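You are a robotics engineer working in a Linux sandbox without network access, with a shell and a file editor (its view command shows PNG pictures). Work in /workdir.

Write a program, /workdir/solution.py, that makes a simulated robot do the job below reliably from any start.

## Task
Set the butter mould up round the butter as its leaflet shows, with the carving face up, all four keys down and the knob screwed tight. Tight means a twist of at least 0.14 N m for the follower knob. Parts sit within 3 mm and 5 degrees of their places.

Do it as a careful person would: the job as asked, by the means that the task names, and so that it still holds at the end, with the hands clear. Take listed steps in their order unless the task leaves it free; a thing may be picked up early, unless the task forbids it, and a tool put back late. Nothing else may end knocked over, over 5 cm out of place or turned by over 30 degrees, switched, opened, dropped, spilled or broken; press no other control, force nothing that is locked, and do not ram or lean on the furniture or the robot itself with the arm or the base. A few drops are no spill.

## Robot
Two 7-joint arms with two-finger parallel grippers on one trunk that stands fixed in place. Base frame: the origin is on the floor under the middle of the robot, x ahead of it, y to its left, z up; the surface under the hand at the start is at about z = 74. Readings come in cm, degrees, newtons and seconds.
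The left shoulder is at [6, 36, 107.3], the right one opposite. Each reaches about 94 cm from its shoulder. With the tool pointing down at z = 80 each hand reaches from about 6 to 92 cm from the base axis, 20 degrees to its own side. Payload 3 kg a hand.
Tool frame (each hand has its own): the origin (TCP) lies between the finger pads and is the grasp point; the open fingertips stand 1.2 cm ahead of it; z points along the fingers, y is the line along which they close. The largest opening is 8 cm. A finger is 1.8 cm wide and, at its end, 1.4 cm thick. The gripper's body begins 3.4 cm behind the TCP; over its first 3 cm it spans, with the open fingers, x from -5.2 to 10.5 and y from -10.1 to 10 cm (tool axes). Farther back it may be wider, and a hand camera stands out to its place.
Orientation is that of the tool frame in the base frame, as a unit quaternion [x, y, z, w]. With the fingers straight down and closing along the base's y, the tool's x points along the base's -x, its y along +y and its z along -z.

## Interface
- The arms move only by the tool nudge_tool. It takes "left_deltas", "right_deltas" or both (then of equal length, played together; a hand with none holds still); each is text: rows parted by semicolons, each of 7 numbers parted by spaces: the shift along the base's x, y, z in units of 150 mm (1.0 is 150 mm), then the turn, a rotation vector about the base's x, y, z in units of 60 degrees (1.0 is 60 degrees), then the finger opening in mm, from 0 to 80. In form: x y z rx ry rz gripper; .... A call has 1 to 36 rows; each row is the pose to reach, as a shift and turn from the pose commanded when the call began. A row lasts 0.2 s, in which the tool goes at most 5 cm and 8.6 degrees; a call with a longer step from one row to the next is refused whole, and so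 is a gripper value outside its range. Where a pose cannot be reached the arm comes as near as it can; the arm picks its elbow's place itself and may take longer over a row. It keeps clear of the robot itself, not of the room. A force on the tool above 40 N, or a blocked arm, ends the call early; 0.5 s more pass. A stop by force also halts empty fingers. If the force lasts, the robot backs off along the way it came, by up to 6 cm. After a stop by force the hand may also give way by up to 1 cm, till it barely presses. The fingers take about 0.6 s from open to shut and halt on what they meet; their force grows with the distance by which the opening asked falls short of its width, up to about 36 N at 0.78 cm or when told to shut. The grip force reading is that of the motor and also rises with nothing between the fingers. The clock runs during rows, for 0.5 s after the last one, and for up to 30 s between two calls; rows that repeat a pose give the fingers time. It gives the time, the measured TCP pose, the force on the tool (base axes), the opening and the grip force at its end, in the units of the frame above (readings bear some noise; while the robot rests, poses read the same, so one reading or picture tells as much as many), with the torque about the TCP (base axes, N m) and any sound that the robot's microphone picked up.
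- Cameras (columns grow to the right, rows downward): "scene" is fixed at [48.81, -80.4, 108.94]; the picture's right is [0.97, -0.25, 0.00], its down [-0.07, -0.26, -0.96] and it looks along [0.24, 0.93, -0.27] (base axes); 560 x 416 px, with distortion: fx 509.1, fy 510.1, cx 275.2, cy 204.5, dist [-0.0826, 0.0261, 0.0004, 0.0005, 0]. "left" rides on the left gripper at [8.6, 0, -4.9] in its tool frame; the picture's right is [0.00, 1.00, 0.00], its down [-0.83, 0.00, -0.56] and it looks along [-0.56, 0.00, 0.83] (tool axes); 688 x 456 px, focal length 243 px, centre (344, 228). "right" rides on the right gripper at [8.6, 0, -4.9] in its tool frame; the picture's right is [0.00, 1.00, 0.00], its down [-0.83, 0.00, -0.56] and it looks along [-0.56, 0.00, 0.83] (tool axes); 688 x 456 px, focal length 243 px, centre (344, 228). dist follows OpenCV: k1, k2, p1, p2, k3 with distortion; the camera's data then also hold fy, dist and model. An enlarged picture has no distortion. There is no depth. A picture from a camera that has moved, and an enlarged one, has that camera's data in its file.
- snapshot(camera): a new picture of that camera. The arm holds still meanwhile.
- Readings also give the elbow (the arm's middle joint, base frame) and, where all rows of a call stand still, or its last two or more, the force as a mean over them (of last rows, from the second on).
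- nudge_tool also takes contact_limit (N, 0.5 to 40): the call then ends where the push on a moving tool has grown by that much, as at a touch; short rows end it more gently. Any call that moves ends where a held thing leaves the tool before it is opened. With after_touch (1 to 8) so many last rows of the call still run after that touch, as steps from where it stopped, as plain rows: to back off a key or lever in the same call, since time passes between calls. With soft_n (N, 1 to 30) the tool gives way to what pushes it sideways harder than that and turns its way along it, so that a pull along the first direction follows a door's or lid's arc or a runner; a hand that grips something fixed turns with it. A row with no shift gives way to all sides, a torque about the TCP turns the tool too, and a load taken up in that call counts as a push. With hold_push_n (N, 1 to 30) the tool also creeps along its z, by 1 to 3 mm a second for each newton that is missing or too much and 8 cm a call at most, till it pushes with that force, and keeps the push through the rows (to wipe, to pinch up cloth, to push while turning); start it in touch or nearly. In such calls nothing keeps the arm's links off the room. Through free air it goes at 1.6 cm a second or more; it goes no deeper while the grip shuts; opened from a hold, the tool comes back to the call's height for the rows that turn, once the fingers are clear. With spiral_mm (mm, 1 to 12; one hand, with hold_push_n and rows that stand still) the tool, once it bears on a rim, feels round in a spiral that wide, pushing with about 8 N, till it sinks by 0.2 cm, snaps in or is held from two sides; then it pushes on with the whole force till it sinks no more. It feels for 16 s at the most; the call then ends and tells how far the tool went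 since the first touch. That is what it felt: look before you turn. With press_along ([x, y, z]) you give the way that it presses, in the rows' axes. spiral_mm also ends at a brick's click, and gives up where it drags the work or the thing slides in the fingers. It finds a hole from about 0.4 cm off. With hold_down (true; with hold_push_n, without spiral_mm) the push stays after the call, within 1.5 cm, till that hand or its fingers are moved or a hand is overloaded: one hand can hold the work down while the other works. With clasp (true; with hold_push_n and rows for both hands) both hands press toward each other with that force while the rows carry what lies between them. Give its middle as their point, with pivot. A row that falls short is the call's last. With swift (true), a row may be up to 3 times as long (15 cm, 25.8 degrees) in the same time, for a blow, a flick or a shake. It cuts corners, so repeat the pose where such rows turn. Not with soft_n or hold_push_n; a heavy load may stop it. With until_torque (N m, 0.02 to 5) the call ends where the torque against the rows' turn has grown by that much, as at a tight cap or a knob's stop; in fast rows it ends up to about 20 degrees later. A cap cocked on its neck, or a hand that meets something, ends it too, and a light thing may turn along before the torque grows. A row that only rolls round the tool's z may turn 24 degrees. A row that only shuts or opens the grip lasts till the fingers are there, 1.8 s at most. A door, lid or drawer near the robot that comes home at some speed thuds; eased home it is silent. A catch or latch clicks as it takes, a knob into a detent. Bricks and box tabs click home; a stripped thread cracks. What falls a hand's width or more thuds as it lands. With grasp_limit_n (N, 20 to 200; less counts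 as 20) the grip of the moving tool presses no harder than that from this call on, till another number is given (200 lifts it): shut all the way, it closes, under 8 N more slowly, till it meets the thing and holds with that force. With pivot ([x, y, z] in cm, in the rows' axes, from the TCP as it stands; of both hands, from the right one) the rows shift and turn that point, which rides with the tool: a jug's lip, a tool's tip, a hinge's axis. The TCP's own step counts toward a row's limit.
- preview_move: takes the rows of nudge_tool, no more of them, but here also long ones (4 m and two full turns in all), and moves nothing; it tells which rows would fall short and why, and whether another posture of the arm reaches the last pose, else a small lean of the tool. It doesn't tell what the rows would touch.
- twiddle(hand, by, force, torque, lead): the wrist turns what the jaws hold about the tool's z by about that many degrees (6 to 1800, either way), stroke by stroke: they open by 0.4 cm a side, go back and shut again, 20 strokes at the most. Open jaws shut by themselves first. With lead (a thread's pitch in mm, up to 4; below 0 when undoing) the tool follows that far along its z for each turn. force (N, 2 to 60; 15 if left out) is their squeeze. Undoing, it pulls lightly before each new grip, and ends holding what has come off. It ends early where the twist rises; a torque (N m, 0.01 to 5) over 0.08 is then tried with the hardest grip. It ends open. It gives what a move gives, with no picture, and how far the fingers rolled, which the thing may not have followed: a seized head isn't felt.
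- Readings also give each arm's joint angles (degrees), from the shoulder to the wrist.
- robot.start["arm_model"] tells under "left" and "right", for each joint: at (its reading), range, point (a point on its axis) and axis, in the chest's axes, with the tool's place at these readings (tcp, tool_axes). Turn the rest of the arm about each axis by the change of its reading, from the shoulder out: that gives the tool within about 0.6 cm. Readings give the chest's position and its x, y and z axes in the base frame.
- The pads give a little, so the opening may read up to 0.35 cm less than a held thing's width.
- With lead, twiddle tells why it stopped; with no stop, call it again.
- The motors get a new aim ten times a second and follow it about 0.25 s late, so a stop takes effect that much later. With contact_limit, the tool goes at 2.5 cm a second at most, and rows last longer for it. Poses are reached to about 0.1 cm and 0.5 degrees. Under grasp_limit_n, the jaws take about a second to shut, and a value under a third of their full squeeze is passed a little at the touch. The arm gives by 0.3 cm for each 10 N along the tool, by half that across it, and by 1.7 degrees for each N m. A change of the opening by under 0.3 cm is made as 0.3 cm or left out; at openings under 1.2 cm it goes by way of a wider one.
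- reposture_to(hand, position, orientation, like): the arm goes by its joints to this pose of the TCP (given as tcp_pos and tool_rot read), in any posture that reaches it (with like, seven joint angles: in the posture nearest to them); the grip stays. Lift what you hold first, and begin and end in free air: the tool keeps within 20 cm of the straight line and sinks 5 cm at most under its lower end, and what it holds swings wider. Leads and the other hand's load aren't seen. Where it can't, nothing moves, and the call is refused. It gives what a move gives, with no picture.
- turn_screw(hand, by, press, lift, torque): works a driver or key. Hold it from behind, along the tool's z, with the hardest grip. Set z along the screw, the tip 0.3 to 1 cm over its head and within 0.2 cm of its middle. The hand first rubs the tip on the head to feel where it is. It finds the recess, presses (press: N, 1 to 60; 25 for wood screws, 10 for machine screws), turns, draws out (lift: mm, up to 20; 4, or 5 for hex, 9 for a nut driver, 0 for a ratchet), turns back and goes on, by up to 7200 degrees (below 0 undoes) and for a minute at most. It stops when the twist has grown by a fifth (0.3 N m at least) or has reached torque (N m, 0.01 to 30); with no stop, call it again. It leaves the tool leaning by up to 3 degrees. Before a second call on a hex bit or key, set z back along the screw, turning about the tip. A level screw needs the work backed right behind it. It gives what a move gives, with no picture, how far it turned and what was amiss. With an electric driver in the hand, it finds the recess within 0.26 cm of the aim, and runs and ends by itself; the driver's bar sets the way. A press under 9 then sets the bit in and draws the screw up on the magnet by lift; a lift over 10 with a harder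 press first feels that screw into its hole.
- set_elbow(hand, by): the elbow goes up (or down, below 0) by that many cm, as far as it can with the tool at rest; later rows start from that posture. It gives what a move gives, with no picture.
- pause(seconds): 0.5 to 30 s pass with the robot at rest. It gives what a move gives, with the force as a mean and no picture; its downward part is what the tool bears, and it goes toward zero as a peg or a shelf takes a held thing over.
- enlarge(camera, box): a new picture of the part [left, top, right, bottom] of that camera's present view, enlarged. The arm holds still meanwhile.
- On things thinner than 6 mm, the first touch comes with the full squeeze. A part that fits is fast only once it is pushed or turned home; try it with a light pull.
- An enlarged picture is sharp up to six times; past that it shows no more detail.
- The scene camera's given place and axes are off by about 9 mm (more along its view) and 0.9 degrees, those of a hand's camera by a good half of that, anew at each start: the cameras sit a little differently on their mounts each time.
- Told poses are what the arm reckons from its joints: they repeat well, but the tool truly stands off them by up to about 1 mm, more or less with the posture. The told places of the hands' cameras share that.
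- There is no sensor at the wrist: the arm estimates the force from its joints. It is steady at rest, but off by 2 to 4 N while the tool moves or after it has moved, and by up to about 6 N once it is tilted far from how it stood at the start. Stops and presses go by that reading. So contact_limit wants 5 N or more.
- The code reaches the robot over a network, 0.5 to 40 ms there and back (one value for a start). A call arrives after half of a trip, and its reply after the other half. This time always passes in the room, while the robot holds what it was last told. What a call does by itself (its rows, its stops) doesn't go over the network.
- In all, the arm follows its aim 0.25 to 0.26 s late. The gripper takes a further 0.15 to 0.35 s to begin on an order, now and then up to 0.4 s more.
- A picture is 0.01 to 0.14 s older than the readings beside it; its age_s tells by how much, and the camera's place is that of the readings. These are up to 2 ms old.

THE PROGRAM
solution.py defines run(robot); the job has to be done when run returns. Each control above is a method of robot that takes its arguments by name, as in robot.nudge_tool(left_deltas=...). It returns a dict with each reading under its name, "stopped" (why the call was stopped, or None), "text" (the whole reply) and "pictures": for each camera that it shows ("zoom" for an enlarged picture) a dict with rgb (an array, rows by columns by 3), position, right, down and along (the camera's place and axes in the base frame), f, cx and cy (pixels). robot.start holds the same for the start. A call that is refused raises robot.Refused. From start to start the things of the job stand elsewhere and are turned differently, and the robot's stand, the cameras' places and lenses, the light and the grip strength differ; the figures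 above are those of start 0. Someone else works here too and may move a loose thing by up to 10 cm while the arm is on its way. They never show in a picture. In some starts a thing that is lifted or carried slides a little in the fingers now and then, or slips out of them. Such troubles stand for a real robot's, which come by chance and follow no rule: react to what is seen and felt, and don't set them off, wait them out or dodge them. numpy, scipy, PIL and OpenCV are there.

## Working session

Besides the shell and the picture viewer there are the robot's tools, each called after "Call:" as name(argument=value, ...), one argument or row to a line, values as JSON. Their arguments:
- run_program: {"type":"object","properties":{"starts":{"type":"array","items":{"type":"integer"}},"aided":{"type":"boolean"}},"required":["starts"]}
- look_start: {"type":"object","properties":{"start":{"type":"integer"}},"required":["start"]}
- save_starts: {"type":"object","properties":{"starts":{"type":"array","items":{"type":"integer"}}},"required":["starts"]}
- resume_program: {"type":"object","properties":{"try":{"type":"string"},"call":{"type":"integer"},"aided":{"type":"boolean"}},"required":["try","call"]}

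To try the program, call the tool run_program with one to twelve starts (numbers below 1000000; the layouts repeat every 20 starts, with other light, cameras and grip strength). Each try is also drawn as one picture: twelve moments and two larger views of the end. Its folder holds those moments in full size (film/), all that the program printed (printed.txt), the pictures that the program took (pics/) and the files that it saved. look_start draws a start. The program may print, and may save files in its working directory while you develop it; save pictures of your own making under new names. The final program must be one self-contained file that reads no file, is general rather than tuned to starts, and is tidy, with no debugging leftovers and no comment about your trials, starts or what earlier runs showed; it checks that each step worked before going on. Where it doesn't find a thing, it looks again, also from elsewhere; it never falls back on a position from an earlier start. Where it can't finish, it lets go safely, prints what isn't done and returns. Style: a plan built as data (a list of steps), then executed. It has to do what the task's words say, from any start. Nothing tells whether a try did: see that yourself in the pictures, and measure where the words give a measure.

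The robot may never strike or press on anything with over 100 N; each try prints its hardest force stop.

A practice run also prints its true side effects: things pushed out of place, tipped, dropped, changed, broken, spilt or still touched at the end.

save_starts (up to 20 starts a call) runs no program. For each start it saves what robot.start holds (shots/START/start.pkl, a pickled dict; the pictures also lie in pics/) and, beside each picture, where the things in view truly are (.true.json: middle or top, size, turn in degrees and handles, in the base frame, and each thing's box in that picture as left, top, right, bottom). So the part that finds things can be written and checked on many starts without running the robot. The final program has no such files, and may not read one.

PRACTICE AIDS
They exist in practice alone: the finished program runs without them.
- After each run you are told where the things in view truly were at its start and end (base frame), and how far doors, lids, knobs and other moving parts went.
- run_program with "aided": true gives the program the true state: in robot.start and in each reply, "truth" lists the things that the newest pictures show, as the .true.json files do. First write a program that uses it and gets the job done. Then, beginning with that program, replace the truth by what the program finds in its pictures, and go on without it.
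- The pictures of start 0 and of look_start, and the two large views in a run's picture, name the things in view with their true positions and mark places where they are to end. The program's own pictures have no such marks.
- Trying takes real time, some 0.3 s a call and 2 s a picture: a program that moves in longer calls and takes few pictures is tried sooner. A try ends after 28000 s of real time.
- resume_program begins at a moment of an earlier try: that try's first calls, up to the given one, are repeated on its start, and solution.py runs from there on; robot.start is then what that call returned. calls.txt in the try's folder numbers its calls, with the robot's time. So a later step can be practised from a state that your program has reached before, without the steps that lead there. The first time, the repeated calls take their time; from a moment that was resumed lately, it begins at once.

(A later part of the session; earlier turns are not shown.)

```bash
cd /workdir && cat src/d_arm.py src/e_grasp.py
```

```text
# ---------------------------------------------------------------- the arms

DOWN = np.diag([-1.0, 1.0, -1.0])
LENS = pose((8.6, 0, -4.9), rot(Y, -34.22) @ rot(Z, 90))
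UPPER_ARM, FOREARM, FOREARM_DROOP, WRIST_BACK, WRIST_ASIDE = 32.66, 39.28, 12.1, 20.7, 8.8
SOFT_N_PER_CM = 13.0
ROW_UNITS = np.repeat([15.0, 60.0], 3)


class Trouble(Exception):
    """Something did not go as planned."""


def square_to(v, axis):
    return unit(v - (v @ axis) * axis)


def lean_and_yaw(T):
    """The tool's orientation as a yaw of the downward tool and then a lean (a rotation vector)."""
    lean = unit(np.cross(-Z, T[:3, 2])) * np.degrees(np.arccos(np.clip(-T[2, 2], -1, 1)))
    return lean, yaw_of(rot(lean, -1.0) @ T[:3, :3] @ DOWN)


def tool_at(p, yaw=0.0, lean=(0, 0, 0)):
    return pose(p, rot(lean, 1.0) @ rot(Z, yaw) @ DOWN)


def backed(T, by):
    return shifted(T, -by * T[:3, 2])


class Hand:
    def __init__(self, robot, name, readings):
        self.robot, self.name, self.readings = robot, name, readings
        self.side = 1 if name == "left" else -1
        chest = pose(readings["chest position"], np.transpose(readings["chest axes"]))
        self.shoulder = apply(chest, readings["arm_model"][name]["point"][0])
        self.parking = tool_at((52, 44 * self.side, TABLE + 32))
        self.reading_error = np.zeros(6)
        self.aim, self.opening = self.tool, min(self.gap, 8.0)
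        self.mount = Mount()
        self.held, self.hold, self.width = None, None, 0.0

    @property
    def tool(self):
        R = Rotation.from_quat(self.readings[self.name + "_tool_rot"]).as_matrix()
        return moved(pose(self.readings[self.name + "_tcp_pos"], R), self.reading_error)

    @property
    def gap(self):
        return self.readings[self.name + "_finger_gap"]

    @property
    def force(self):
        return np.array(self.readings[self.name + "_ft_force"])

    @property
    def has_lost_hold(self):
        return self.gap < max(self.width - 0.7, self.width / 2) or self.readings[self.name + "_grip_force"] < 1.0

    @property
    def is_parked(self):
        return size(step_between(self.aim, self.parking)) < 2

    def bodies(self, T):
        return gripper(T, self.opening) + ([(self.held.shape, T @ self.hold)] if self.held else [])

    def posture(self, T):
        """With the elbow up: the wrist's distance from the shoulder, and the angles of the last three joints."""
        z = T[:3, 2]
        flange = T[:3, 3] - WRIST_BACK * z - self.shoulder
        back = square_to(-flange, z)
        for _ in range(3):
            wrist = flange + WRIST_ASIDE * back
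            stretch = size(wrist)
            dip = np.arccos(min(1.0, (FOREARM ** 2 + stretch ** 2 - UPPER_ARM ** 2) / (2 * FOREARM * stretch)))
            dip += np.radians(FOREARM_DROOP)
            forearm = np.cos(dip) * wrist / stretch - np.sin(dip) * square_to(Z, wrist / stretch)
            back = square_to(-forearm, z)
        twist = self.side * np.degrees(np.arctan2(back @ T[:3, 1], back @ T[:3, 0]))
        roll, bend = np.degrees(np.arccos(np.clip([square_to(z, forearm) @ square_to(-Z, forearm), forearm @ z], -1, 1)))
        return stretch, roll, bend, (twist + 225) % 360 - 225

    def reaches(self, T, spare=0.0):
        stretch, roll, bend, twist = self.posture(T)
        return 30 < stretch < 71.2 - spare and roll < min(70 + bend / 2, 3 * bend) and 15 < bend < 150 and -188 < twist < 98

    def take_in(self, reply):
        self.readings.update(reply)
        if self.held:
            self.held.move_to(self.tool @ self.hold)
        return reply

    def follow(self, poses, **options):
        """Goes through the poses, one a row; returns why it was stopped, or None."""
        while poses:
            count = 1
            while count < min(len(poses), 36) and size(step_between(self.aim, poses[count])[3:]) < 170:
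                count += 1
            rows = [np.r_[step_between(self.aim, T) / ROW_UNITS, 10 * self.opening] for T in poses[:count]]
            text = "; ".join(" ".join(f"{v:.5f}" for v in row) for row in rows)
            stopped = self.take_in(self.robot.nudge_tool(**{self.name + "_deltas": text}, **options))["stopped"]
            self.aim = self.tool if stopped else poses[count - 1]
            if stopped:
                return stopped
            poses = poses[count:]
        return None

    def route(self, stations, pace):
        return [T for A, B in zip((self.aim,) + stations, stations) for T in self.way(A, B, pace)]

    def way(self, A, B, pace=4.0):
        """Poses from A to B along a straight line, turning the way that the last joint allows."""
        (lean_a, yaw_a), (lean_b, yaw_b) = lean_and_yaw(A), lean_and_yaw(B)
        twist = self.side * (self.posture(B)[3] - self.posture(A)[3])
        turn = yaw_b - yaw_a + 360 * round((twist - yaw_b + yaw_a) / 360)
        count = int(max(size(B[:3, 3] - A[:3, 3]) / pace, (abs(turn) + size(lean_b - lean_a)) / min(8.0, 5 * pace))) + 1
        return [tool_at(A[:3, 3] + u * (B[:3, 3] - A[:3, 3]), yaw_a + u * turn, lean_a + u * (lean_b - lean_a))
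                for u in np.arange(1, count + 1) / count]

    def feel(self, *stations, limit=8.0, pace=0.5):
        """Goes slowly by way of the stations and stops at a touch; returns whether it was stopped."""
        return self.follow(self.route(stations, pace), contact_limit=limit) is not None

    def reach_in(self, *stations):
        """Feels its way to the last station, trying once more after a touch; returns whether it got there."""
        if self.feel(*stations):
            self.feel(stations[-1])
        return size((self.tool - stations[-1])[:3, 3]) < 0.3

    def go(self, *stations, pace=4.0):
        """Goes through free air by way of the stations."""
        for _ in range(3):
            stopped = self.follow(self.route(stations, pace))
            if stopped:
                raise Trouble(f"the {self.name} hand {stopped}")
            miss = step_between(self.tool, stations[-1])
            if size(miss[:3]) < 0.2 and size(miss[3:]) < 1.0:
                return
            self.aim, stations = self.tool, stations[-1:]
        raise Trouble(f"the {self.name} hand did not get where it was sent")

    def unwind(self):
        """Goes to the parking place by the joints, in a posture like that of the start."""
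        self.take_in(self.robot.reposture_to(hand=self.name, position=self.parking[:3, 3].tolist(),
                                             orientation=Rotation.from_matrix(self.parking[:3, :3]).as_quat().tolist(),
                                             like=self.robot.start[self.name + "_joint angles"]))
        self.aim = self.tool

    def grip(self, opening):
        self.opening = float(np.clip(opening, 0, 8))
        self.follow([self.aim])

    def open_if_empty(self):
        if not self.held:
            self.opening = 8.0

    def grip_gently(self, width, force):
        """Shuts step by step on something soft until it is held with about that force."""
        opening = width - 0.12
        while opening > width - 2.0:
            self.grip(opening)
            lack = force - self.readings[self.name + "_grip_force"]
            if lack < 1.0:
                return
            if lack < 0.3 * SOFT_N_PER_CM:
                self.grip(opening + 0.35)
            opening -= min(0.3, lack / SOFT_N_PER_CM)

    def window(self, points):
        """The part of the camera's picture that holds the points; None where that is nearly all of it."""
        wide = self.robot.start["pictures"][self.name]
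        q = apply(inv(self.tool @ LENS), points)
        pixels = q[:, :2] / np.maximum(q[:, 2:], 0.1) * wide["f"] + [wide["cx"], wide["cy"]]
        frame = np.array(np.shape(wide["rgb"])[1::-1])
        low, high = np.clip(pixels.min(0) - 20, 0, frame), np.clip(pixels.max(0) + 20, 0, frame)
        share = max(0.25, ((high - low) / frame).max())
        corner = np.clip((low + high - share * frame) / 2, 0, (1 - share) * frame)
        return [int(v) for v in np.r_[corner, corner + share * frame]] if share < 0.8 else None

    def view(self, other, points=None):
        """A picture of this hand's camera, enlarged round the points if any are given.

        From then on the tool's pose is reckoned as the camera's is, so that it agrees with what is seen.
        """
        window = points is not None and self.window(points)
        if window:
            picture = self.robot.enlarge(camera=self.name, box=window)["pictures"]["zoom"]
        else:
            picture = self.robot.snapshot(camera=self.name)["pictures"][self.name]
        view = View(picture, self.mount, fingers(self.tool, self.gap) + gripper(other.tool, other.gap))
        self.aim = view.told @ inv(LENS)
        self.reading_error += step_between(self.tool, self.aim)
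        self.take_in({})
        return view


def viewpoint(target, distance, heading, slant=22.0):
    """The tool pose whose camera sees the target clear of the fingers, its line of sight slanting toward the heading."""
    R = rot(Z, heading) @ rot(Y, -slant) @ rot(Z, 90) @ rot(X, 180)
    return pose(target - distance * R[:, 2], R @ rot(X, -12)) @ inv(LENS)


# ---------------------------------------------------------------- choosing grasps

ROUND = circle(1, 0, 12)[:6]

# Where a part can be pinched: the TCP's deepest place, the closing axis, the width and a cost.
# It is fitted with one of the first sort; those of the second only serve to pick it up when it lies otherwise.
PINCHES = {
    "end": ([((0, 0, 6.5), X, 1.8, 0)],
            [((0, 0, 2.4), Y, 6.0, 0), ((0, 0, 3.7), Z, 7.4, 2), ((0, 0, 1.8), X, 1.8, 1)]),
    "side": ([((x, 0, 5.55), Y, 1.4, abs(x)) for x in (0, -2, 2)],
             [((x, 0, 3.2), Z, 6.4, abs(x) / 4) for x in (0, -4.5, 4.5)] + [((x, 0, 1.0), Y, 1.4, 1) for x in (-3, 3)]),
    "key": ([((0, 0, 4.45), X, 2.2, 0), ((0, 0, 4.45), Y, 0.8, 2)],
            [((0, 0, 1.6), X, 0.8, 0), ((0, 0, 1.6), Y, 0.8, 0)]),
    "plate": ([((x, 0, 1.68), Y, 5.8, abs(x) / 2) for x in np.arange(-4.0, 4.1)],
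              [((x, 0, 0.55), Y, 5.8, abs(x) / 4) for x in (0, -3, 3, -5.7, 5.7)] + [((x, 0, 0.6), Z, 1.2, 0) for x in (-3, 3)]),
    "butter": ([((x, 0, 2.3), Y, 5.4, 2 * abs(x)) for x in (0, -1, 1)],
               [((0, 0, 2.1), Z, 4.2, 0)] + [((x, 0, z), Y, 5.4, 2 * abs(x)) for x in (0, -1, 1, -2, 2) for z in (1.6, 2.6)]),
    "follower": ([((x, 0, 2.5), Y, 2.2, abs(x)) for x in (0, -2, 2)],
                 [((x, 0, 0.6), Y, 5.8, 0) for x in (0, -3, 3)]),
    "knob": ([((0, 0, 3.3), across, 3.6, 0) for across in ROUND],
             [((0, 0, 0.6), across, 2.4, 0) for across in ROUND]),
}
HALF_TURN = [flat(0, 0, 0, yaw) for yaw in (0, 180)]
SYMMETRIES = {kind: HALF_TURN for kind in PINCHES}
SYMMETRIES["knob"] = [flat(0, 0, 0, yaw) for yaw in range(0, 360, 30)]
APPROACH = 4.5


class Grasp:
    """The tool's pose in a part's frame.

    Where the arm cannot come in square, the pads are slanted by a roll till the part comes free and turns square to them.
    """

    def __init__(self, T, width, cost, roll=0.0):
        self.T, self.width, self.cost, self.roll = T, width, cost, roll
        self.aside, self.span, self.opening = 0.0, width, None

    def tool(self, part_pose):
        return part_pose @ self.T @ pose(R=rot(X, self.roll)) @ pose(self.aside * Y)

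    def centre_on(self, part):
        """Centres the pads on what lies between them; returns whether both get enough of a bearing."""
        depths, across = np.meshgrid(np.arange(1.2, -1.0, -0.15), np.arange(-4.0, 4.01, 0.05), indexing="ij")
        inside = part.shape.distance(apply(self.tool(np.eye(4)), np.stack([0 * across, across, depths], -1))) < 0
        sides = [np.where(inside, s * across, -9).max(1) for s in (1, -1)]
        if self.roll:
            self.aside, self.span = (sides[0].max() - sides[1].max()) / 2, sides[0].max() + sides[1].max()
        bearing = min(0.15 * np.sum(side > max(side.max() - 0.6, self.width / 2 - 0.9)) for side in sides)
        return bearing > (1.1 if part.kind == "butter" else 0.5)


def grasps(kind, for_fitting):
    pitches = range(-180, 180, 15) if not for_fitting else (0,) if kind == "knob" else range(-30, 31, 10)
    backs = (0, 0.12) if kind == "plate" and for_fitting else (0, 0.5, 0.95)
    for point, across, width, cost in PINCHES[kind][0 if for_fitting else 1]:
        along = Y if across is Z else -Z
        for closing, pitch, back in itertools.product((across, -across), pitches, backs):
            R = np.c_[np.cross(closing, along), closing, along] @ rot(Y, pitch)
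            yield Grasp(backed(pose(point, R), back), width, cost + 2 * back + for_fitting * abs(pitch) / 8)


def room_for(tool, gap, obstacles):
    """The gap between the gripper and the obstacles or the table; its body needs more than its fingers."""
    hand = gripper(tool, gap)
    return min(min(lowest(some) - TABLE, clearance(some, obstacles, 1.0)) - more for some, more in ((hand[:2], 0), (hand[2:], 0.3)))


def opening_for(grasp, part_pose, part, obstacles):
    """The widest of a few openings with which the hand can come in, or None."""
    tool = grasp.tool(part_pose)
    if clearance(gripper(grasp.T, grasp.width + 0.3), [(part.shape, np.eye(4))], 1.0) < 0.1:
        return None
    for spare in (2.4, 1.5, 0.8):
        opening = min(8.0, grasp.span + spare)
        if all(room_for(backed(tool, by), opening, obstacles + [(part.shape, part_pose)]) > 0.15 for by in (0, 1.5, APPROACH)):
            return opening
    return None


class Target:
    """A part's place on its base, and the stations (shifts from that place) through which it goes home."""

    def __init__(self, base, place, stations):
        self.base, self.place, self.stations = base, place, stations

    def pose(self, shift=(0, 0, 0)):
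        return self.base.T @ shifted(self.place, shift)

    def way_out(self, part):
        """The shift that draws a part back along the last stretch of its way home; none if it is not on that stretch."""
        here = apply(inv(self.base.T), part.p) - self.place[:3, 3]
        outward = unit(self.stations[-2] - self.stations[-1])
        left = (self.stations[-2] - here) @ outward
        on_it = left > 0 and size(np.cross(here, outward)) < 0.6 and here @ outward > -0.6
        return self.base.T[:3, :3] @ outward * left * on_it

    def turned_for(self, hand, part, grasp, obstacles, room=0.1):
        """This target with the part turned so that the hand can fit it with that grasp, or None."""
        options = []
        for symmetry in SYMMETRIES[part.kind]:
            target = Target(self.base, self.place @ symmetry, self.stations)
            tools = [target.pose(shift) @ grasp.T for shift in [(0, 0, 0), 12 * Z] + self.stations[:-1]]
            if all(hand.reaches(tool) for tool in tools):
                camera_outside = size((apply(tools[0], LENS[:3, 3]) - self.base.p)[:2])
                options.append((abs(hand.posture(tools[0])[3] + 45) / 100 - camera_outside / 4, tools, target))
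        for _, tools, target in sorted(options, key=lambda option: option[0]):
            if all(room_for(tool, grasp.width + 0.6, obstacles) > room for tool in tools):
                return target
        return None


def picks(hands, part, obstacles, choices, wanted):
    """Yields each hand and grasp that can take the part where it lies and is wanted, the best first."""
    options, unwanted = [], set()
    for grasp, roll in itertools.product(choices, range(-28, 29, 4)):
        lean = np.degrees(np.arccos(np.clip(-(part.T[2, :3] @ grasp.T[:3, :3] @ (0, -np.sin(np.radians(roll)), np.cos(np.radians(roll)))), -1, 1)))
        if lean < 62:
            cost = grasp.cost + abs(roll) / 3 + lean / 20
            options += [(cost + size(part.p - hand.shoulder) / 5, hand, grasp, roll) for hand in hands]
    for _, hand, square, roll in sorted(options, key=lambda option: option[0]):
        grasp = Grasp(square.T, square.width, square.cost, roll)
        if (hand, square) not in unwanted and hand.reaches(grasp.tool(part.T), -0.7) and grasp.centre_on(part):
            tool = grasp.tool(part.T)
            if hand.reaches(tool) and hand.reaches(shifted(tool, 10 * Z)):
                grasp.opening = opening_for(grasp, part.T, part, obstacles)
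            if grasp.opening and wanted(hand, grasp):
                yield hand, grasp
            elif grasp.opening:
                unwanted.add((hand, square))


def hooks(hands, part, others):
    """Yields a hand, an opening and the tool's stations for sliding the part toward that hand, fingertips behind it."""
    hand, obstacles = min(hands, key=lambda hand: size(part.p - hand.shoulder)), bodies(others)
    inward = square_to(hand.shoulder - part.p, Z)
    way = max((square_to(s * axis, Z) for axis in part.T[:3, :3].T for s in (1, -1) if abs(axis[2]) < 0.6), key=inward.dot)
    yaw = np.degrees(np.arctan2(-way[1], -way[0]))
    points = apply(part.T, part.shape.corners) - part.centre
    ahead = points @ way
    front_foot = part.centre[2] + points[ahead > 0, 2].min()
    back_top = points[ahead < ahead.min() + 0.5, 2].max()
    opening = np.clip(0.45 * np.ptp(points @ np.cross(way, Z)) - 1.5, 0, 6)
    steps = [t for t in others if t.kind in FITTINGS and apply(t.T, t.shape.corners)[:, 2].max() < front_foot + 0.2]
    rise = max(0.0, min(front_foot, TABLE + 1.3) - lowest(bodies([part]))) * Z
    walls = bodies([t for t in others if t not in steps])
    room = min(0.3, clearance(bodies([part]), walls) - 0.05)
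    for length in (9.0, 7.0, 5.0):
        if any(clearance([(part.shape, shifted(part.T, d * way))], walls) < room for d in np.arange(1.0, length + 1)):
            continue
        for lean, depth in itertools.product(range(0, 33, 4), (1.0, 0.6, 0.2, -0.2, -0.5)):
            at_edge = tool_at(part.centre + ahead.min() * way + (back_top - depth) * Z, yaw, lean * np.cross(Z, way))
            behind = (shifted(at_edge, -d * way) for d in np.arange(0.6, 3.0, 0.15))
            tool = next((T for T in behind if clearance(fingers(T, opening), bodies([part])) > 0.3), at_edge)
            tools = [tool_at(tool[:3, 3] + d * way + rise * (d > 1), yaw, max(0.0, lean - 2.5 * d) * np.cross(Z, way))
                     for d in (0.0, 0.5, 3.5, length)]
            if (all(hand.reaches(T) and room_for(T, opening, obstacles) > 0.15 for T in tools + [backed(tool, APPROACH)])
                    and room_for(shifted(tool, 0.4 * way), opening, bodies([part])) > -0.2):
                yield hand, opening, tools


def spot_for(hand, part, hold, obstacles):
    """A pose on the bare table in front of the robot at which the hand can lay the part down, or None."""
    rests = [R @ S[:3, :3] for R, _ in KINDS[part.kind].rests for S in SYMMETRIES[part.kind]]
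    rests = sorted(rests, key=lambda R: (R @ hold[:3, :3].T)[2, 2])[:3] + [DOWN @ hold[:3, :3]]
    spots = [(x, y, TABLE) for x in range(44, 70, 4) for y in range(-40, 41, 4)]
    spots.sort(key=lambda spot: size(np.subtract(spot[:2], (50, 16 * hand.side))))
    for rest, spot in itertools.product(rests, spots):
        for yaw in range(0, 360, 45):
            T = resting(part.shape, rot(Z, yaw) @ rest, np.array(spot))
            tool = T @ inv(hold)
            if lowest(gripper(tool, hand.width + 1)) < TABLE + 0.1:
                break
            if (hand.reaches(tool, 3) and hand.reaches(shifted(tool, 12 * Z), 3) and clearance([(part.shape, T)], obstacles, 5) > 4
                    and clearance(gripper(tool, 8), obstacles) > 1):
                return T
    return None


def meeting_pose(giver, given, taker, taken):
    """A pose in mid-air at which both hands can hold the part, each coming from its own side; or None."""
    apart = unit((taken.T - given.T)[:3, 2]) * giver.side
    mean = (taken.T + given.T)[:3, 2]
    down = square_to(mean + 0.01 * given.T[:3, 0], apart)
    for lean in (20, 0, 40, 60, 90, 120, 150, 180, 210, 240, 270, 300, 330):
        for yaw in (0, -20, 20):
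            R = rot(Z, yaw) @ rot(Y, -lean) @ DOWN @ np.array([np.cross(apart, down), apart, down])
            T = pose(np.array([58, 0, TABLE + 27]) - R @ taken.T[:3, 3], R)
            tools = ((giver, T @ given.T), (taker, T @ taken.T), (taker, backed(T @ taken.T, 10)))
            if all(hand.reaches(tool) and tool[2, 2] < 0.1 for hand, tool in tools):
                return T
    return None


def hands_apart(one, other):
    """Whether two grippers keep clear of each other; their bodies need more room than their fingers."""
    return clearance(one[2:], other[2:], 1.0) > 0.8 and clearance(one, other, 0.4) > 0.3


def handover(giver, given, taker, part, target, obstacles):
    """The taker's grasp and the meeting pose for passing the part on so that it can be fitted, or None."""
    for taken in sorted(grasps(part.kind, True), key=lambda grasp: grasp.cost):
        taken.opening = min(8.0, taken.width + 1.8)
        moments = ((given.width, taken.opening, 0), (given.width, taken.opening, 3), (given.width, taken.width, 0),
                   (given.width + 1.0, taken.width, 0))
        if (taken.T[:3, 2] @ given.T[:3, 2] < 0.3 and taken.centre_on(part)
                and all(hands_apart(gripper(given.T, a), gripper(backed(taken.T, back), b)) for a, b, back in moments)):
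            meeting = meeting_pose(giver, given, taker, taken)
            if meeting is not None and target.turned_for(taker, part, taken, obstacles):
                return taken, meeting
    return None
```

```bash
cd /workdir && cat src/f_bench.py src/h_run.py dev/hooks.py dev/lg.sh dev/resume.py dev/show.py
```

```text
# ---------------------------------------------------------------- keeping track of things

SURE = 0.68
WORK_AREA = np.array([66.0, 0.0, TABLE])


class Bench:
    """The two hands, and all that is known of the things on the table."""

    def __init__(self, robot):
        readings = dict(robot.start)
        self.hands = [Hand(robot, name, readings) for name in ("left", "right")]
        self.things = []

    def other(self, hand):
        return self.hands[hand is self.hands[0]]

    def all(self, kind):
        return [t for t in self.things if t.kind == kind]

    def besides(self, thing):
        return [t for t in self.things if t is not thing and t not in thing.riders]

    def carrier(self, part):
        return next((t for t in self.things if part in t.riders), None)

    def loosen(self, part):
        if self.carrier(part):
            self.carrier(part).riders.remove(part)

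    # ------------------------------------------------ getting about

    def travel(self, hand, T):
        """Goes to T by way of a level above everything on the table, with the other hand out of the way."""
        self.park(self.other(hand))
        self.cross(hand, T)

    def cross(self, hand, T):
        tops = [apply(t.T, t.shape.corners)[:, 2].max() for t in self.things if t.kind != "leaflet" and t is not hand.held]
        hang = max(P[2, 3] - lowest(hand.bodies(P)) for P in [hand.aim] + hand.way(hand.aim, T))
        level = max(tops + [TABLE + 10]) + 2.0 + hang
        start, end = [shifted(P, max(0.0, level - P[2, 3]) * Z) for P in (hand.aim, T)]
        hand.go(start, end, pace=3.0 if hand.held else 4.0)
        if end[2, 3] > T[2, 3] and hand.feel(T):
            raise Trouble(f"the {hand.name} hand met something on its way down")

    def park(self, hand):
        if not hand.is_parked:
            self.cross(hand, hand.parking)

    def view(self, hand, *things):
        points = np.vstack([t.centre + corners(*[t.shape.radius * 0.7 + 1.5] * 3) for t in things]) if things else None
        return hand.view(self.other(hand), points)

    def look_at(self, point, distance, turn=0, slant=22, hand=None):
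        """Brings a camera to where it sees the point, turned that far from the line from its shoulder."""
        hand = hand or min(self.hands, key=lambda h: (h.held is not None, size(point - h.shoulder)))
        out = (point - hand.shoulder) * [1, 1, 0]
        heading = np.degrees(np.arctan2(out[1], out[0])) - turn * hand.side
        changes = itertools.product(range(-16, 60, 2), (0, 6, 12, 18), (0, 30, -30, 60))
        tools = (viewpoint(point - short * unit(out), distance, heading - more * hand.side, slant - steeper)
                 for short, steeper, more in sorted(changes, key=lambda change: np.abs(change) @ [1, 0.5, 0.2]))
        tool = next((T for T in tools if hand.reaches(T, 2.0)), None)
        if tool is None:
            raise Trouble("no camera can be brought there")
        hand.open_if_empty()
        self.travel(hand, tool)
        return hand

    # ------------------------------------------------ finding

    def overviews(self, turn=0):
        views = []
        for hand in self.hands:
            hand.open_if_empty()
            self.cross(hand, viewpoint(WORK_AREA + 27 * hand.side * Y, 46, -turn * hand.side, 10 if turn == 0 else 22))
        for hand in self.hands:
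            views.append(self.view(hand))
        return views

    def best_in(self, views, kind, others, middle=None, reach=(32, 36)):
        """The thing of that kind that agrees best with all the views, and how sure it is."""
        found = []
        for view in views[:4]:
            around = middle if middle is not None else np.r_[WORK_AREA[0] + 28 * (kind == "leaflet"), 0.6 * view.eye[1]]
            results = search(view, kind, around, reach, others)[:2]
            if kind == "rack":
                results = [(settle([view], rack, others), rack) for _, bare in results for rack in filled_racks(bare)]
            found += results
        found.sort(key=lambda result: -result[0])
        if len(views) > 1 and views[0].mount.known:
            found = [(settle(views, thing, others), thing) for _, thing in found[:5]]
        return max(found, key=lambda result: result[0], default=(0.0, None))

    def find(self, kinds, views=()):
        """Adds a thing of each kind to what is known, looking from other sides while one is missing; returns the last views."""
        for turn in (0, 40, -40, 0):
            views = views or self.overviews(turn)
            for kind in kinds:
                if not self.all(kind):
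                    sureness, thing = self.best_in(views, kind, self.things)
                    if sureness > (0.55 if kind in FITTINGS else SURE):
                        self.things += [thing] + thing.riders
                    elif kind == "rack":
                        break
            missing = [kind for kind in kinds if not self.all(kind) and kind not in ("board", "leaflet")]
            if not missing:
                return views
            views = ()
        raise Trouble("not found: " + ", ".join(missing))

    def survey(self):
        """Works out how the hands' cameras truly sit, and finds everything."""
        self.things = []
        overviews = self.find(["rack", "sole", "board"])
        views = [self.calibrate(hand, overview) for hand, overview in zip(self.hands, overviews)]
        views = [view for pair in zip(*views) for view in pair]
        self.things = [t for t in self.things if t.kind != "board" or settle(views, t, self.things) > 0.6]
        self.find(["board", "plate", "butter", "follower", "knob", "leaflet"], views)

    def calibrate(self, hand, overview):
        sole, views = self.all("sole")[0], [overview]
        for _ in range(3):
            for turn, slant in ((0, 25), (80, 30), (170, 12)):
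                views.append(self.view(self.look_at(sole.centre, 27, turn, slant, hand)))
            priors = {t: on_table(t, 1.0) for t in self.things if t.kind in FITTINGS[:3]}
            fit(views, priors, self.things, (1.2, 0.8) + COARSE, calibrate=True)
            if all(share_found(*fit([v], {t: Prior(t.T, 1e-3, 1e-3) for t in priors}, self.things, (0.1,)).values()) > 0.55
                   for v in views[-3:]):
                hand.mount.known = True
                return views
            hand.mount.error, hand.mount.known, views = np.zeros(6), False, []
            for thing in priors:
                self.relocate(thing)
        raise Trouble(f"the {hand.name} camera's pictures do not agree")

    def confirm(self, view, thing, earlier=()):
        """Refits a thing near where it was, along with earlier views of it; returns whether it is still there."""
        carrier = self.carrier(thing) or thing
        before = carrier.T
        prior = on_table(carrier, 0.5) if carrier.kind in FITTINGS else Prior(before, 0.5, 4.0)
        support = fit([view], {carrier: prior}, self.things, (0.5, 0.3) + FINE[1:])
        there = share_found(*support.values()) > 0.55 and (thing is carrier or support[thing][0] > 0.45 * support[thing][1])
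        if not there or earlier:
            there = there and (not earlier or size(step_between(before, carrier.T) / np.repeat([0.5, 5.0], 3)) < 1)
            carrier.move_to(before)
        if there and earlier:
            fit([view] + list(earlier), {carrier: prior}, self.things)
        return there

    def examine(self, thing, turns=(0, 90)):
        """Looks closely at a thing from two sides; returns those views if it is there."""
        views = [self.view(self.look_at(thing.centre, 16 + thing.shape.radius, turn, 28), thing) for turn in turns]
        before = thing.T
        if refine(views, thing, self.things) > SURE:
            return views
        thing.move_to(before)
        return None

    def relocate(self, thing):
        """Looks for a thing that is not where it was: first near there, then all over the table."""
        carrier = self.carrier(thing)
        if carrier:
            self.relocate(carrier)
            if self.confirm(self.view(self.look_at(thing.centre, 24), thing), thing):
                return []
            self.loosen(thing)
        others, last = self.besides(thing), thing.centre
        for near, turn in ((True, 0), (True, 90), (False, 0), (True, 170), (False, 40)):
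            if near:
                views = [self.view(self.look_at(last * [1, 1, 0] + TABLE * Z, 22 + thing.shape.radius, turn, 12))]
                sureness, found = self.best_in(views, thing.kind, others, last, (16, 16))
            else:
                sureness, found = self.best_in(self.overviews(turn), thing.kind, others)
            if sureness > 0.55:
                thing.move_to(min((found.T @ S for S in HALF_TURN), key=lambda T: size(step_between(T, thing.T)[3:])))
                views = self.examine(thing, (turn, turn + 90 if turn < 90 else turn - 90))
                if views:
                    return views
        raise Trouble(f"the {thing.kind} cannot be found")


def filled_racks(bare):
    """The rack with its parts in their slots, both ways round."""
    for S in HALF_TURN:
        rack = Thing("rack", bare.T @ S)
        rack.riders = [Thing(kind, rack.T @ slot) for kind, slots in RACK_SLOTS.items() for slot in slots]
        yield rack


PLAN = [("survey",), ("bring_sole_near",),
        ("fit_part", "end", 0), ("fit_part", "end", 1),
        ("fit_part", "plate", 0),
        ("fit_part", "butter", 0),
        ("fit_part", "side", 0), ("fit_part", "side", 1),
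        ("fit_part", "key", 0), ("fit_part", "key", 1), ("fit_part", "key", 2), ("fit_part", "key", 3),
        ("fit_part", "follower", 0),
        ("fit_part", "knob", 0),
        ("inspect",)]
ATTEMPTS = 5


def words_for(step):
    return " ".join(str(word) for word in step).replace("_", " ")


def run(robot):
    """Always does the first step of the plan that is not done, so that a step that came undone is taken up again."""
    job, attempts, troubled = Job(robot), collections.Counter(), False
    while (left := [step for step in PLAN if step not in job.done]) and attempts[left[0]] < ATTEMPTS:
        step = left[0]
        try:
            if troubled:
                job.recover()
                troubled = False
            else:
                attempts[step] += 1
                getattr(job, step[0])(*step[1:])
                job.done.add(step)
        except (Trouble, robot.Refused) as trouble:
            print(f"{words_for(step)}: {trouble}")
            attempts[step] += troubled
            troubled = True
    job.stand_clear()
    print("Not done: " + "; ".join(map(words_for, left)) if left else "The mould is set up.")

# ======== dev hooks
import pickle, time, functools, traceback, copy
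np.set_printoptions(precision=2,suppress=True,linewidth=200)
KIND={'mould sole':'sole','mould end':'end','mould side':'side','mould key':'key','carved print plate':'plate','butter block':'butter','mould follower':'follower','follower knob':'knob','mould rack':'rack','mould parts board':'board','mould leaflet':'leaflet'}
_f=open('log.txt','w'); _p=open('log.pkl','wb'); G={'job':None,'n':0,'depth':0,'calls':0,'truth':None,'view':None}
def log(*a): print(' '*G['depth'],*a,file=_f,flush=True)
def fmt(a):
    if isinstance(a,Thing): return '%s@%s/%.0f/t%.0f'%(a.kind,a.centre,yaw_of(a.T),tilt_of(a.T))
    if isinstance(a,Hand): return a.name
    if isinstance(a,Grasp): return 'G(p%s z%s y%s w%.1f r%d o%s)'%(a.T[:3,3],a.T[:3,2],a.T[:3,1],a.width,a.roll,a.opening)
    if isinstance(a,View): return 'v%d'%a.n
    if isinstance(a,(float,np.floating)): return '%.2f'%a
    if isinstance(a,np.ndarray): return str(a[:3,3] if a.shape==(4,4) else a)
    if isinstance(a,(list,tuple)): return '['+','.join(map(fmt,a[:3]))+']'
    if isinstance(a,(str,int,bool,np.bool_)) or a is None: return str(a)
    return '.'
def trace(cls,name,pre=False,post=None):
    f=getattr(cls,name)
    @functools.wraps(f)
    def g(self,*a,**k):
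        if pre: log('>',name,*map(fmt,a),'call',G['calls'],'t',G['job'].hands[0].readings['t']); G['depth']+=1
        t0=time.process_time()
        try: r=f(self,*a,**k)
        except Trouble as e:
            if not getattr(e,'seen',0): log('!!',name,e); e.seen=1
            raise
        finally: G['depth']-=pre
        dt=time.process_time()-t0
        if post: log(name,post(self,a,r),'(%.0fs)'%dt if dt>3 else '')
        return r
    setattr(cls,name,g)
def vs_truth(t):
    c=[np.array(x['centre']) for x in (G['truth'] or []) if KIND.get(x['name'])==t.kind]
    return 'true%+s'%(min(c,key=lambda q:size(q-t.centre))-t.centre) if c else ''
_fit=fit
def fit(views,priors,others=(),*a,**k):
    before={t:t.T for t in priors}; r=_fit(views,priors,others,*a,**k); G['support']=r; G['step']={t:step_between(before[t],t.T) for t in priors}; return r
def sup(): return ' '.join('%s %.0f/%.0f'%(t.kind[:3],*s) for t,s in G['support'].items() if s[1]>0)
def flush_view():
    if G['view']:
        d=G['view']; d['after']=[(t.kind,t.T) for t in G['job'].things]; pickle.dump(d,_p); _p.flush(); G['view']=None
_view=Hand.view
def view(self,other,points=None):
    flush_view(); aim=self.aim; v=_view(self,other,points); G['aimerr']=step_between(aim,self.aim); v.n=G['n']; G['n']+=1
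    G['view']=dict(tag=v.n,hand=self.name,told=v.told,f=v.f,middle=v.middle,rgb=cv2.imencode('.png',v.rgb)[1],tool=self.tool,gap=self.gap,otool=other.tool,ogap=other.gap,mount=self.mount.error.copy(),before=[(t.kind,t.T) for t in G['job'].things],truth=G['truth'],held=self.held and G['job'].things.index(self.held))
    return v
Hand.view=view
_take=Hand.take_in
def take_in(self,reply):
    if not reply: return _take(self,reply)
    flush_view(); r=_take(self,reply); n=self.name
    extra=[l.replace('the force on the tool changed by as much as was asked','touch').split('; the commanded')[0][:200] for l in r['text'].split('\n') if not l.startswith(('left_','right_','t:','chest','left joints','right joints'))]
    if extra or G.get('verbose'): log('   *',n,self.tool[:3,3],'F',r[n+'_ft_force'],'gap',self.gap,r[n+'_grip_force'],extra)
    return r
Hand.take_in=take_in
class Spy:
    def __init__(s,r): s.r=r; s.start=r.start; s.Refused=r.Refused
    def __getattr__(s,name):
        def call(**k):
            G['calls']+=1; r=getattr(s.r,name)(**k)
            if r.get('truth'): G['truth']=r['truth']
            return r
        return call
_init=Job.__init__
def init(self,robot): G['job']=self; _init(self,robot)
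Job.__init__=init
for n in("fit_part","survey","bring_sole_near","relocate","draw_nearer","pass_on","put_down","screw_down","recover","inspect","stand_clear"):
    if hasattr(Job,n): trace(Job,n,True)
trace(Job,'best_in',post=lambda s,a,r:'%s %.2f %s'%(a[1],r[0],fmt(r[1])))
trace(Job,'calibrate',post=lambda s,a,r:'%s %s %s'%(a[0].name,a[0].mount.error,sup()))
trace(Job,'confirm',post=lambda s,a,r:'%s %s %s step%s %s %s'%(fmt(a[0]),r,fmt(a[1]),list(G['step'].values())[0],sup(),vs_truth(a[1])))
trace(Job,'measure_hold',post=lambda s,a,r:'%s tcp%s lean%s %s %s'%(fmt(a[1]),inv(a[0].hold)[:3,3],inv(a[0].hold)[:3,2],sup(),vs_truth(a[0].held)))
trace(Job,'measure',post=lambda s,a,r:'off%s F%s ae%s'%(step_between(a[1].place,inv(a[1].base.T)@a[0].held.T),a[0].force,G['aimerr'][:3]))
trace(Job,'choose_pick',post=lambda s,a,r:'%s %s J%s'%(fmt(a[0]),fmt(r),r[0] and np.array(r[0].posture(r[1].tool(a[0].T)))))
trace(Job,'examine',post=lambda s,a,r:'%s %s %s %s'%(fmt(r),fmt(a[0]),sup(),vs_truth(a[0])))
trace(Job,'free_slide',post=lambda s,a,r:fmt(r))
trace(Job,'misfit',post=lambda s,a,r:'%s %.2f %s %s %s'%(fmt(a[0]),r,list(G['step'].values())[0],sup(),vs_truth(a[1])))
trace(Hand,'grip',post=lambda s,a,r:'%s %.2f gap %.2f N %.1f'%(s.name,s.opening,s.gap,s.readings[s.name+'_grip_force']))
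_run=run
def run(robot):
    try: _run(Spy(robot))
    except Exception as e:
        log(traceback.format_exc()); print('EXC',repr(e)[:200])
    flush_view(); log('end, calls',G['calls'],'cpu %.0f'%time.process_time())
#!/bin/bash
# usage: lg.sh RUN 'from pattern' [maxlines]
f=$(ls -d /workdir/runs/$1*/log.txt|head -1)
awk -v p="$2" 'index($0,p){s=1} s' $f | grep -v '^  File\|^    [a-z_]*[=(.: ].*[)a-z]$\|^ *[~^]*$' | sed -E 's/ +/ /g; s/\[ /[/g; s/ \]/]/g; s/0\.( |\])/0\1/g; s/([ \[-])0\./\1./g' | cut -c1-${W:-200} | head -${3:-70}
# usage: resume.py RUN VIEW  -> v/res.py (append after hooks): state after that view
exec(open('/workdir/dev/vt.py').read())
import base64,re
run,n=sys.argv[1],int(sys.argv[2]); vs=load_run(run); start=int(re.search(r'start(\d+)',glob.glob('/workdir/runs/%s*'%run)[0]).group(1))
mounts={v.log['hand']:v.mount.error for k,v in sorted(vs.items()) if k<=n}
st=Fake(start%20).start
d=dict(things=vs[n].log['after'],mounts=mounts,start={k:st[k] for k in('arm_model','chest position','chest axes')},pics={h:{k:(v if k!='rgb' else None) for k,v in st['pictures'][h].items()} for h in('left','right')})
open('/workdir/v/res.py','w').write('''
import base64
_S=pickle.loads(base64.b64decode(%r))
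def survey(self):
    self.things=[Thing(k,T) for k,T in _S['things']]
    for h in self.hands: h.mount.error=_S['mounts'][h.name]; h.mount.known=True
    for k,Ps in PLACES.items():
        for i,P in enumerate(Ps):
            for t in self.all(k):
                if size(t.p-(self.sole.T@P)[:3,3])<0.6: self.fitted[k,i]=t; self.sole.riders.append(t); PLAN.remove(('fit_part',k,i))
    r=self.all('rack')[0]
    r.riders=[t for k,Ps in RACK_SLOTS.items() for P in Ps for t in self.all(k) if size(t.p-(r.T@P)[:3,3])<0.6]
Job.survey=survey
_run2=run
def run(robot):
    robot.start.update(_S['start']); robot.start['pictures']={h:dict(p,rgb=np.zeros((456,688,3))) for h,p in _S['pics'].items()}
    _run2(robot)
'''%base64.b64encode(pickle.dumps(d)))
# usage: show.py RUN n[b|r][:x0,y0,x1,y1] ...  -> v/show.png  (b: before, r: raw)
exec(open('/workdir/dev/vt.py').read())
import re
specs=[re.match(r'(\d+)([br]?)(?::(.*))?',a).groups() for a in sys.argv[2:]]
vs=load_run(sys.argv[1],[int(s[0]) for s in specs]); ims=[]
for n,m,box_ in specs:
    v=vs[int(n)]; th=[] if m=='r' else v.before if m=='b' else v.after
    sc=1
    if box_: b=[int(x) for x in box_.split(',')]; sc=min(688/(b[2]-b[0]),456/(b[3]-b[1]))
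    im=draw(v,th,sc)
    if box_: im=im[int(b[1]*sc):int(b[3]*sc),int(b[0]*sc):int(b[2]*sc)]
    c=np.zeros((456,688,3),np.uint8); im=im[:456,:688]; c[:im.shape[0],:im.shape[1]]=im
    cv2.putText(c,n+m,(5,20),0,0.7,(0,255,255),2); ims.append(c)
while len(ims)%2 and len(ims)>1: ims.append(0*ims[0])
cv2.imwrite('/workdir/v/show.png',np.vstack([np.hstack(ims[i:i+2]) for i in range(0,len(ims),2)]))
```

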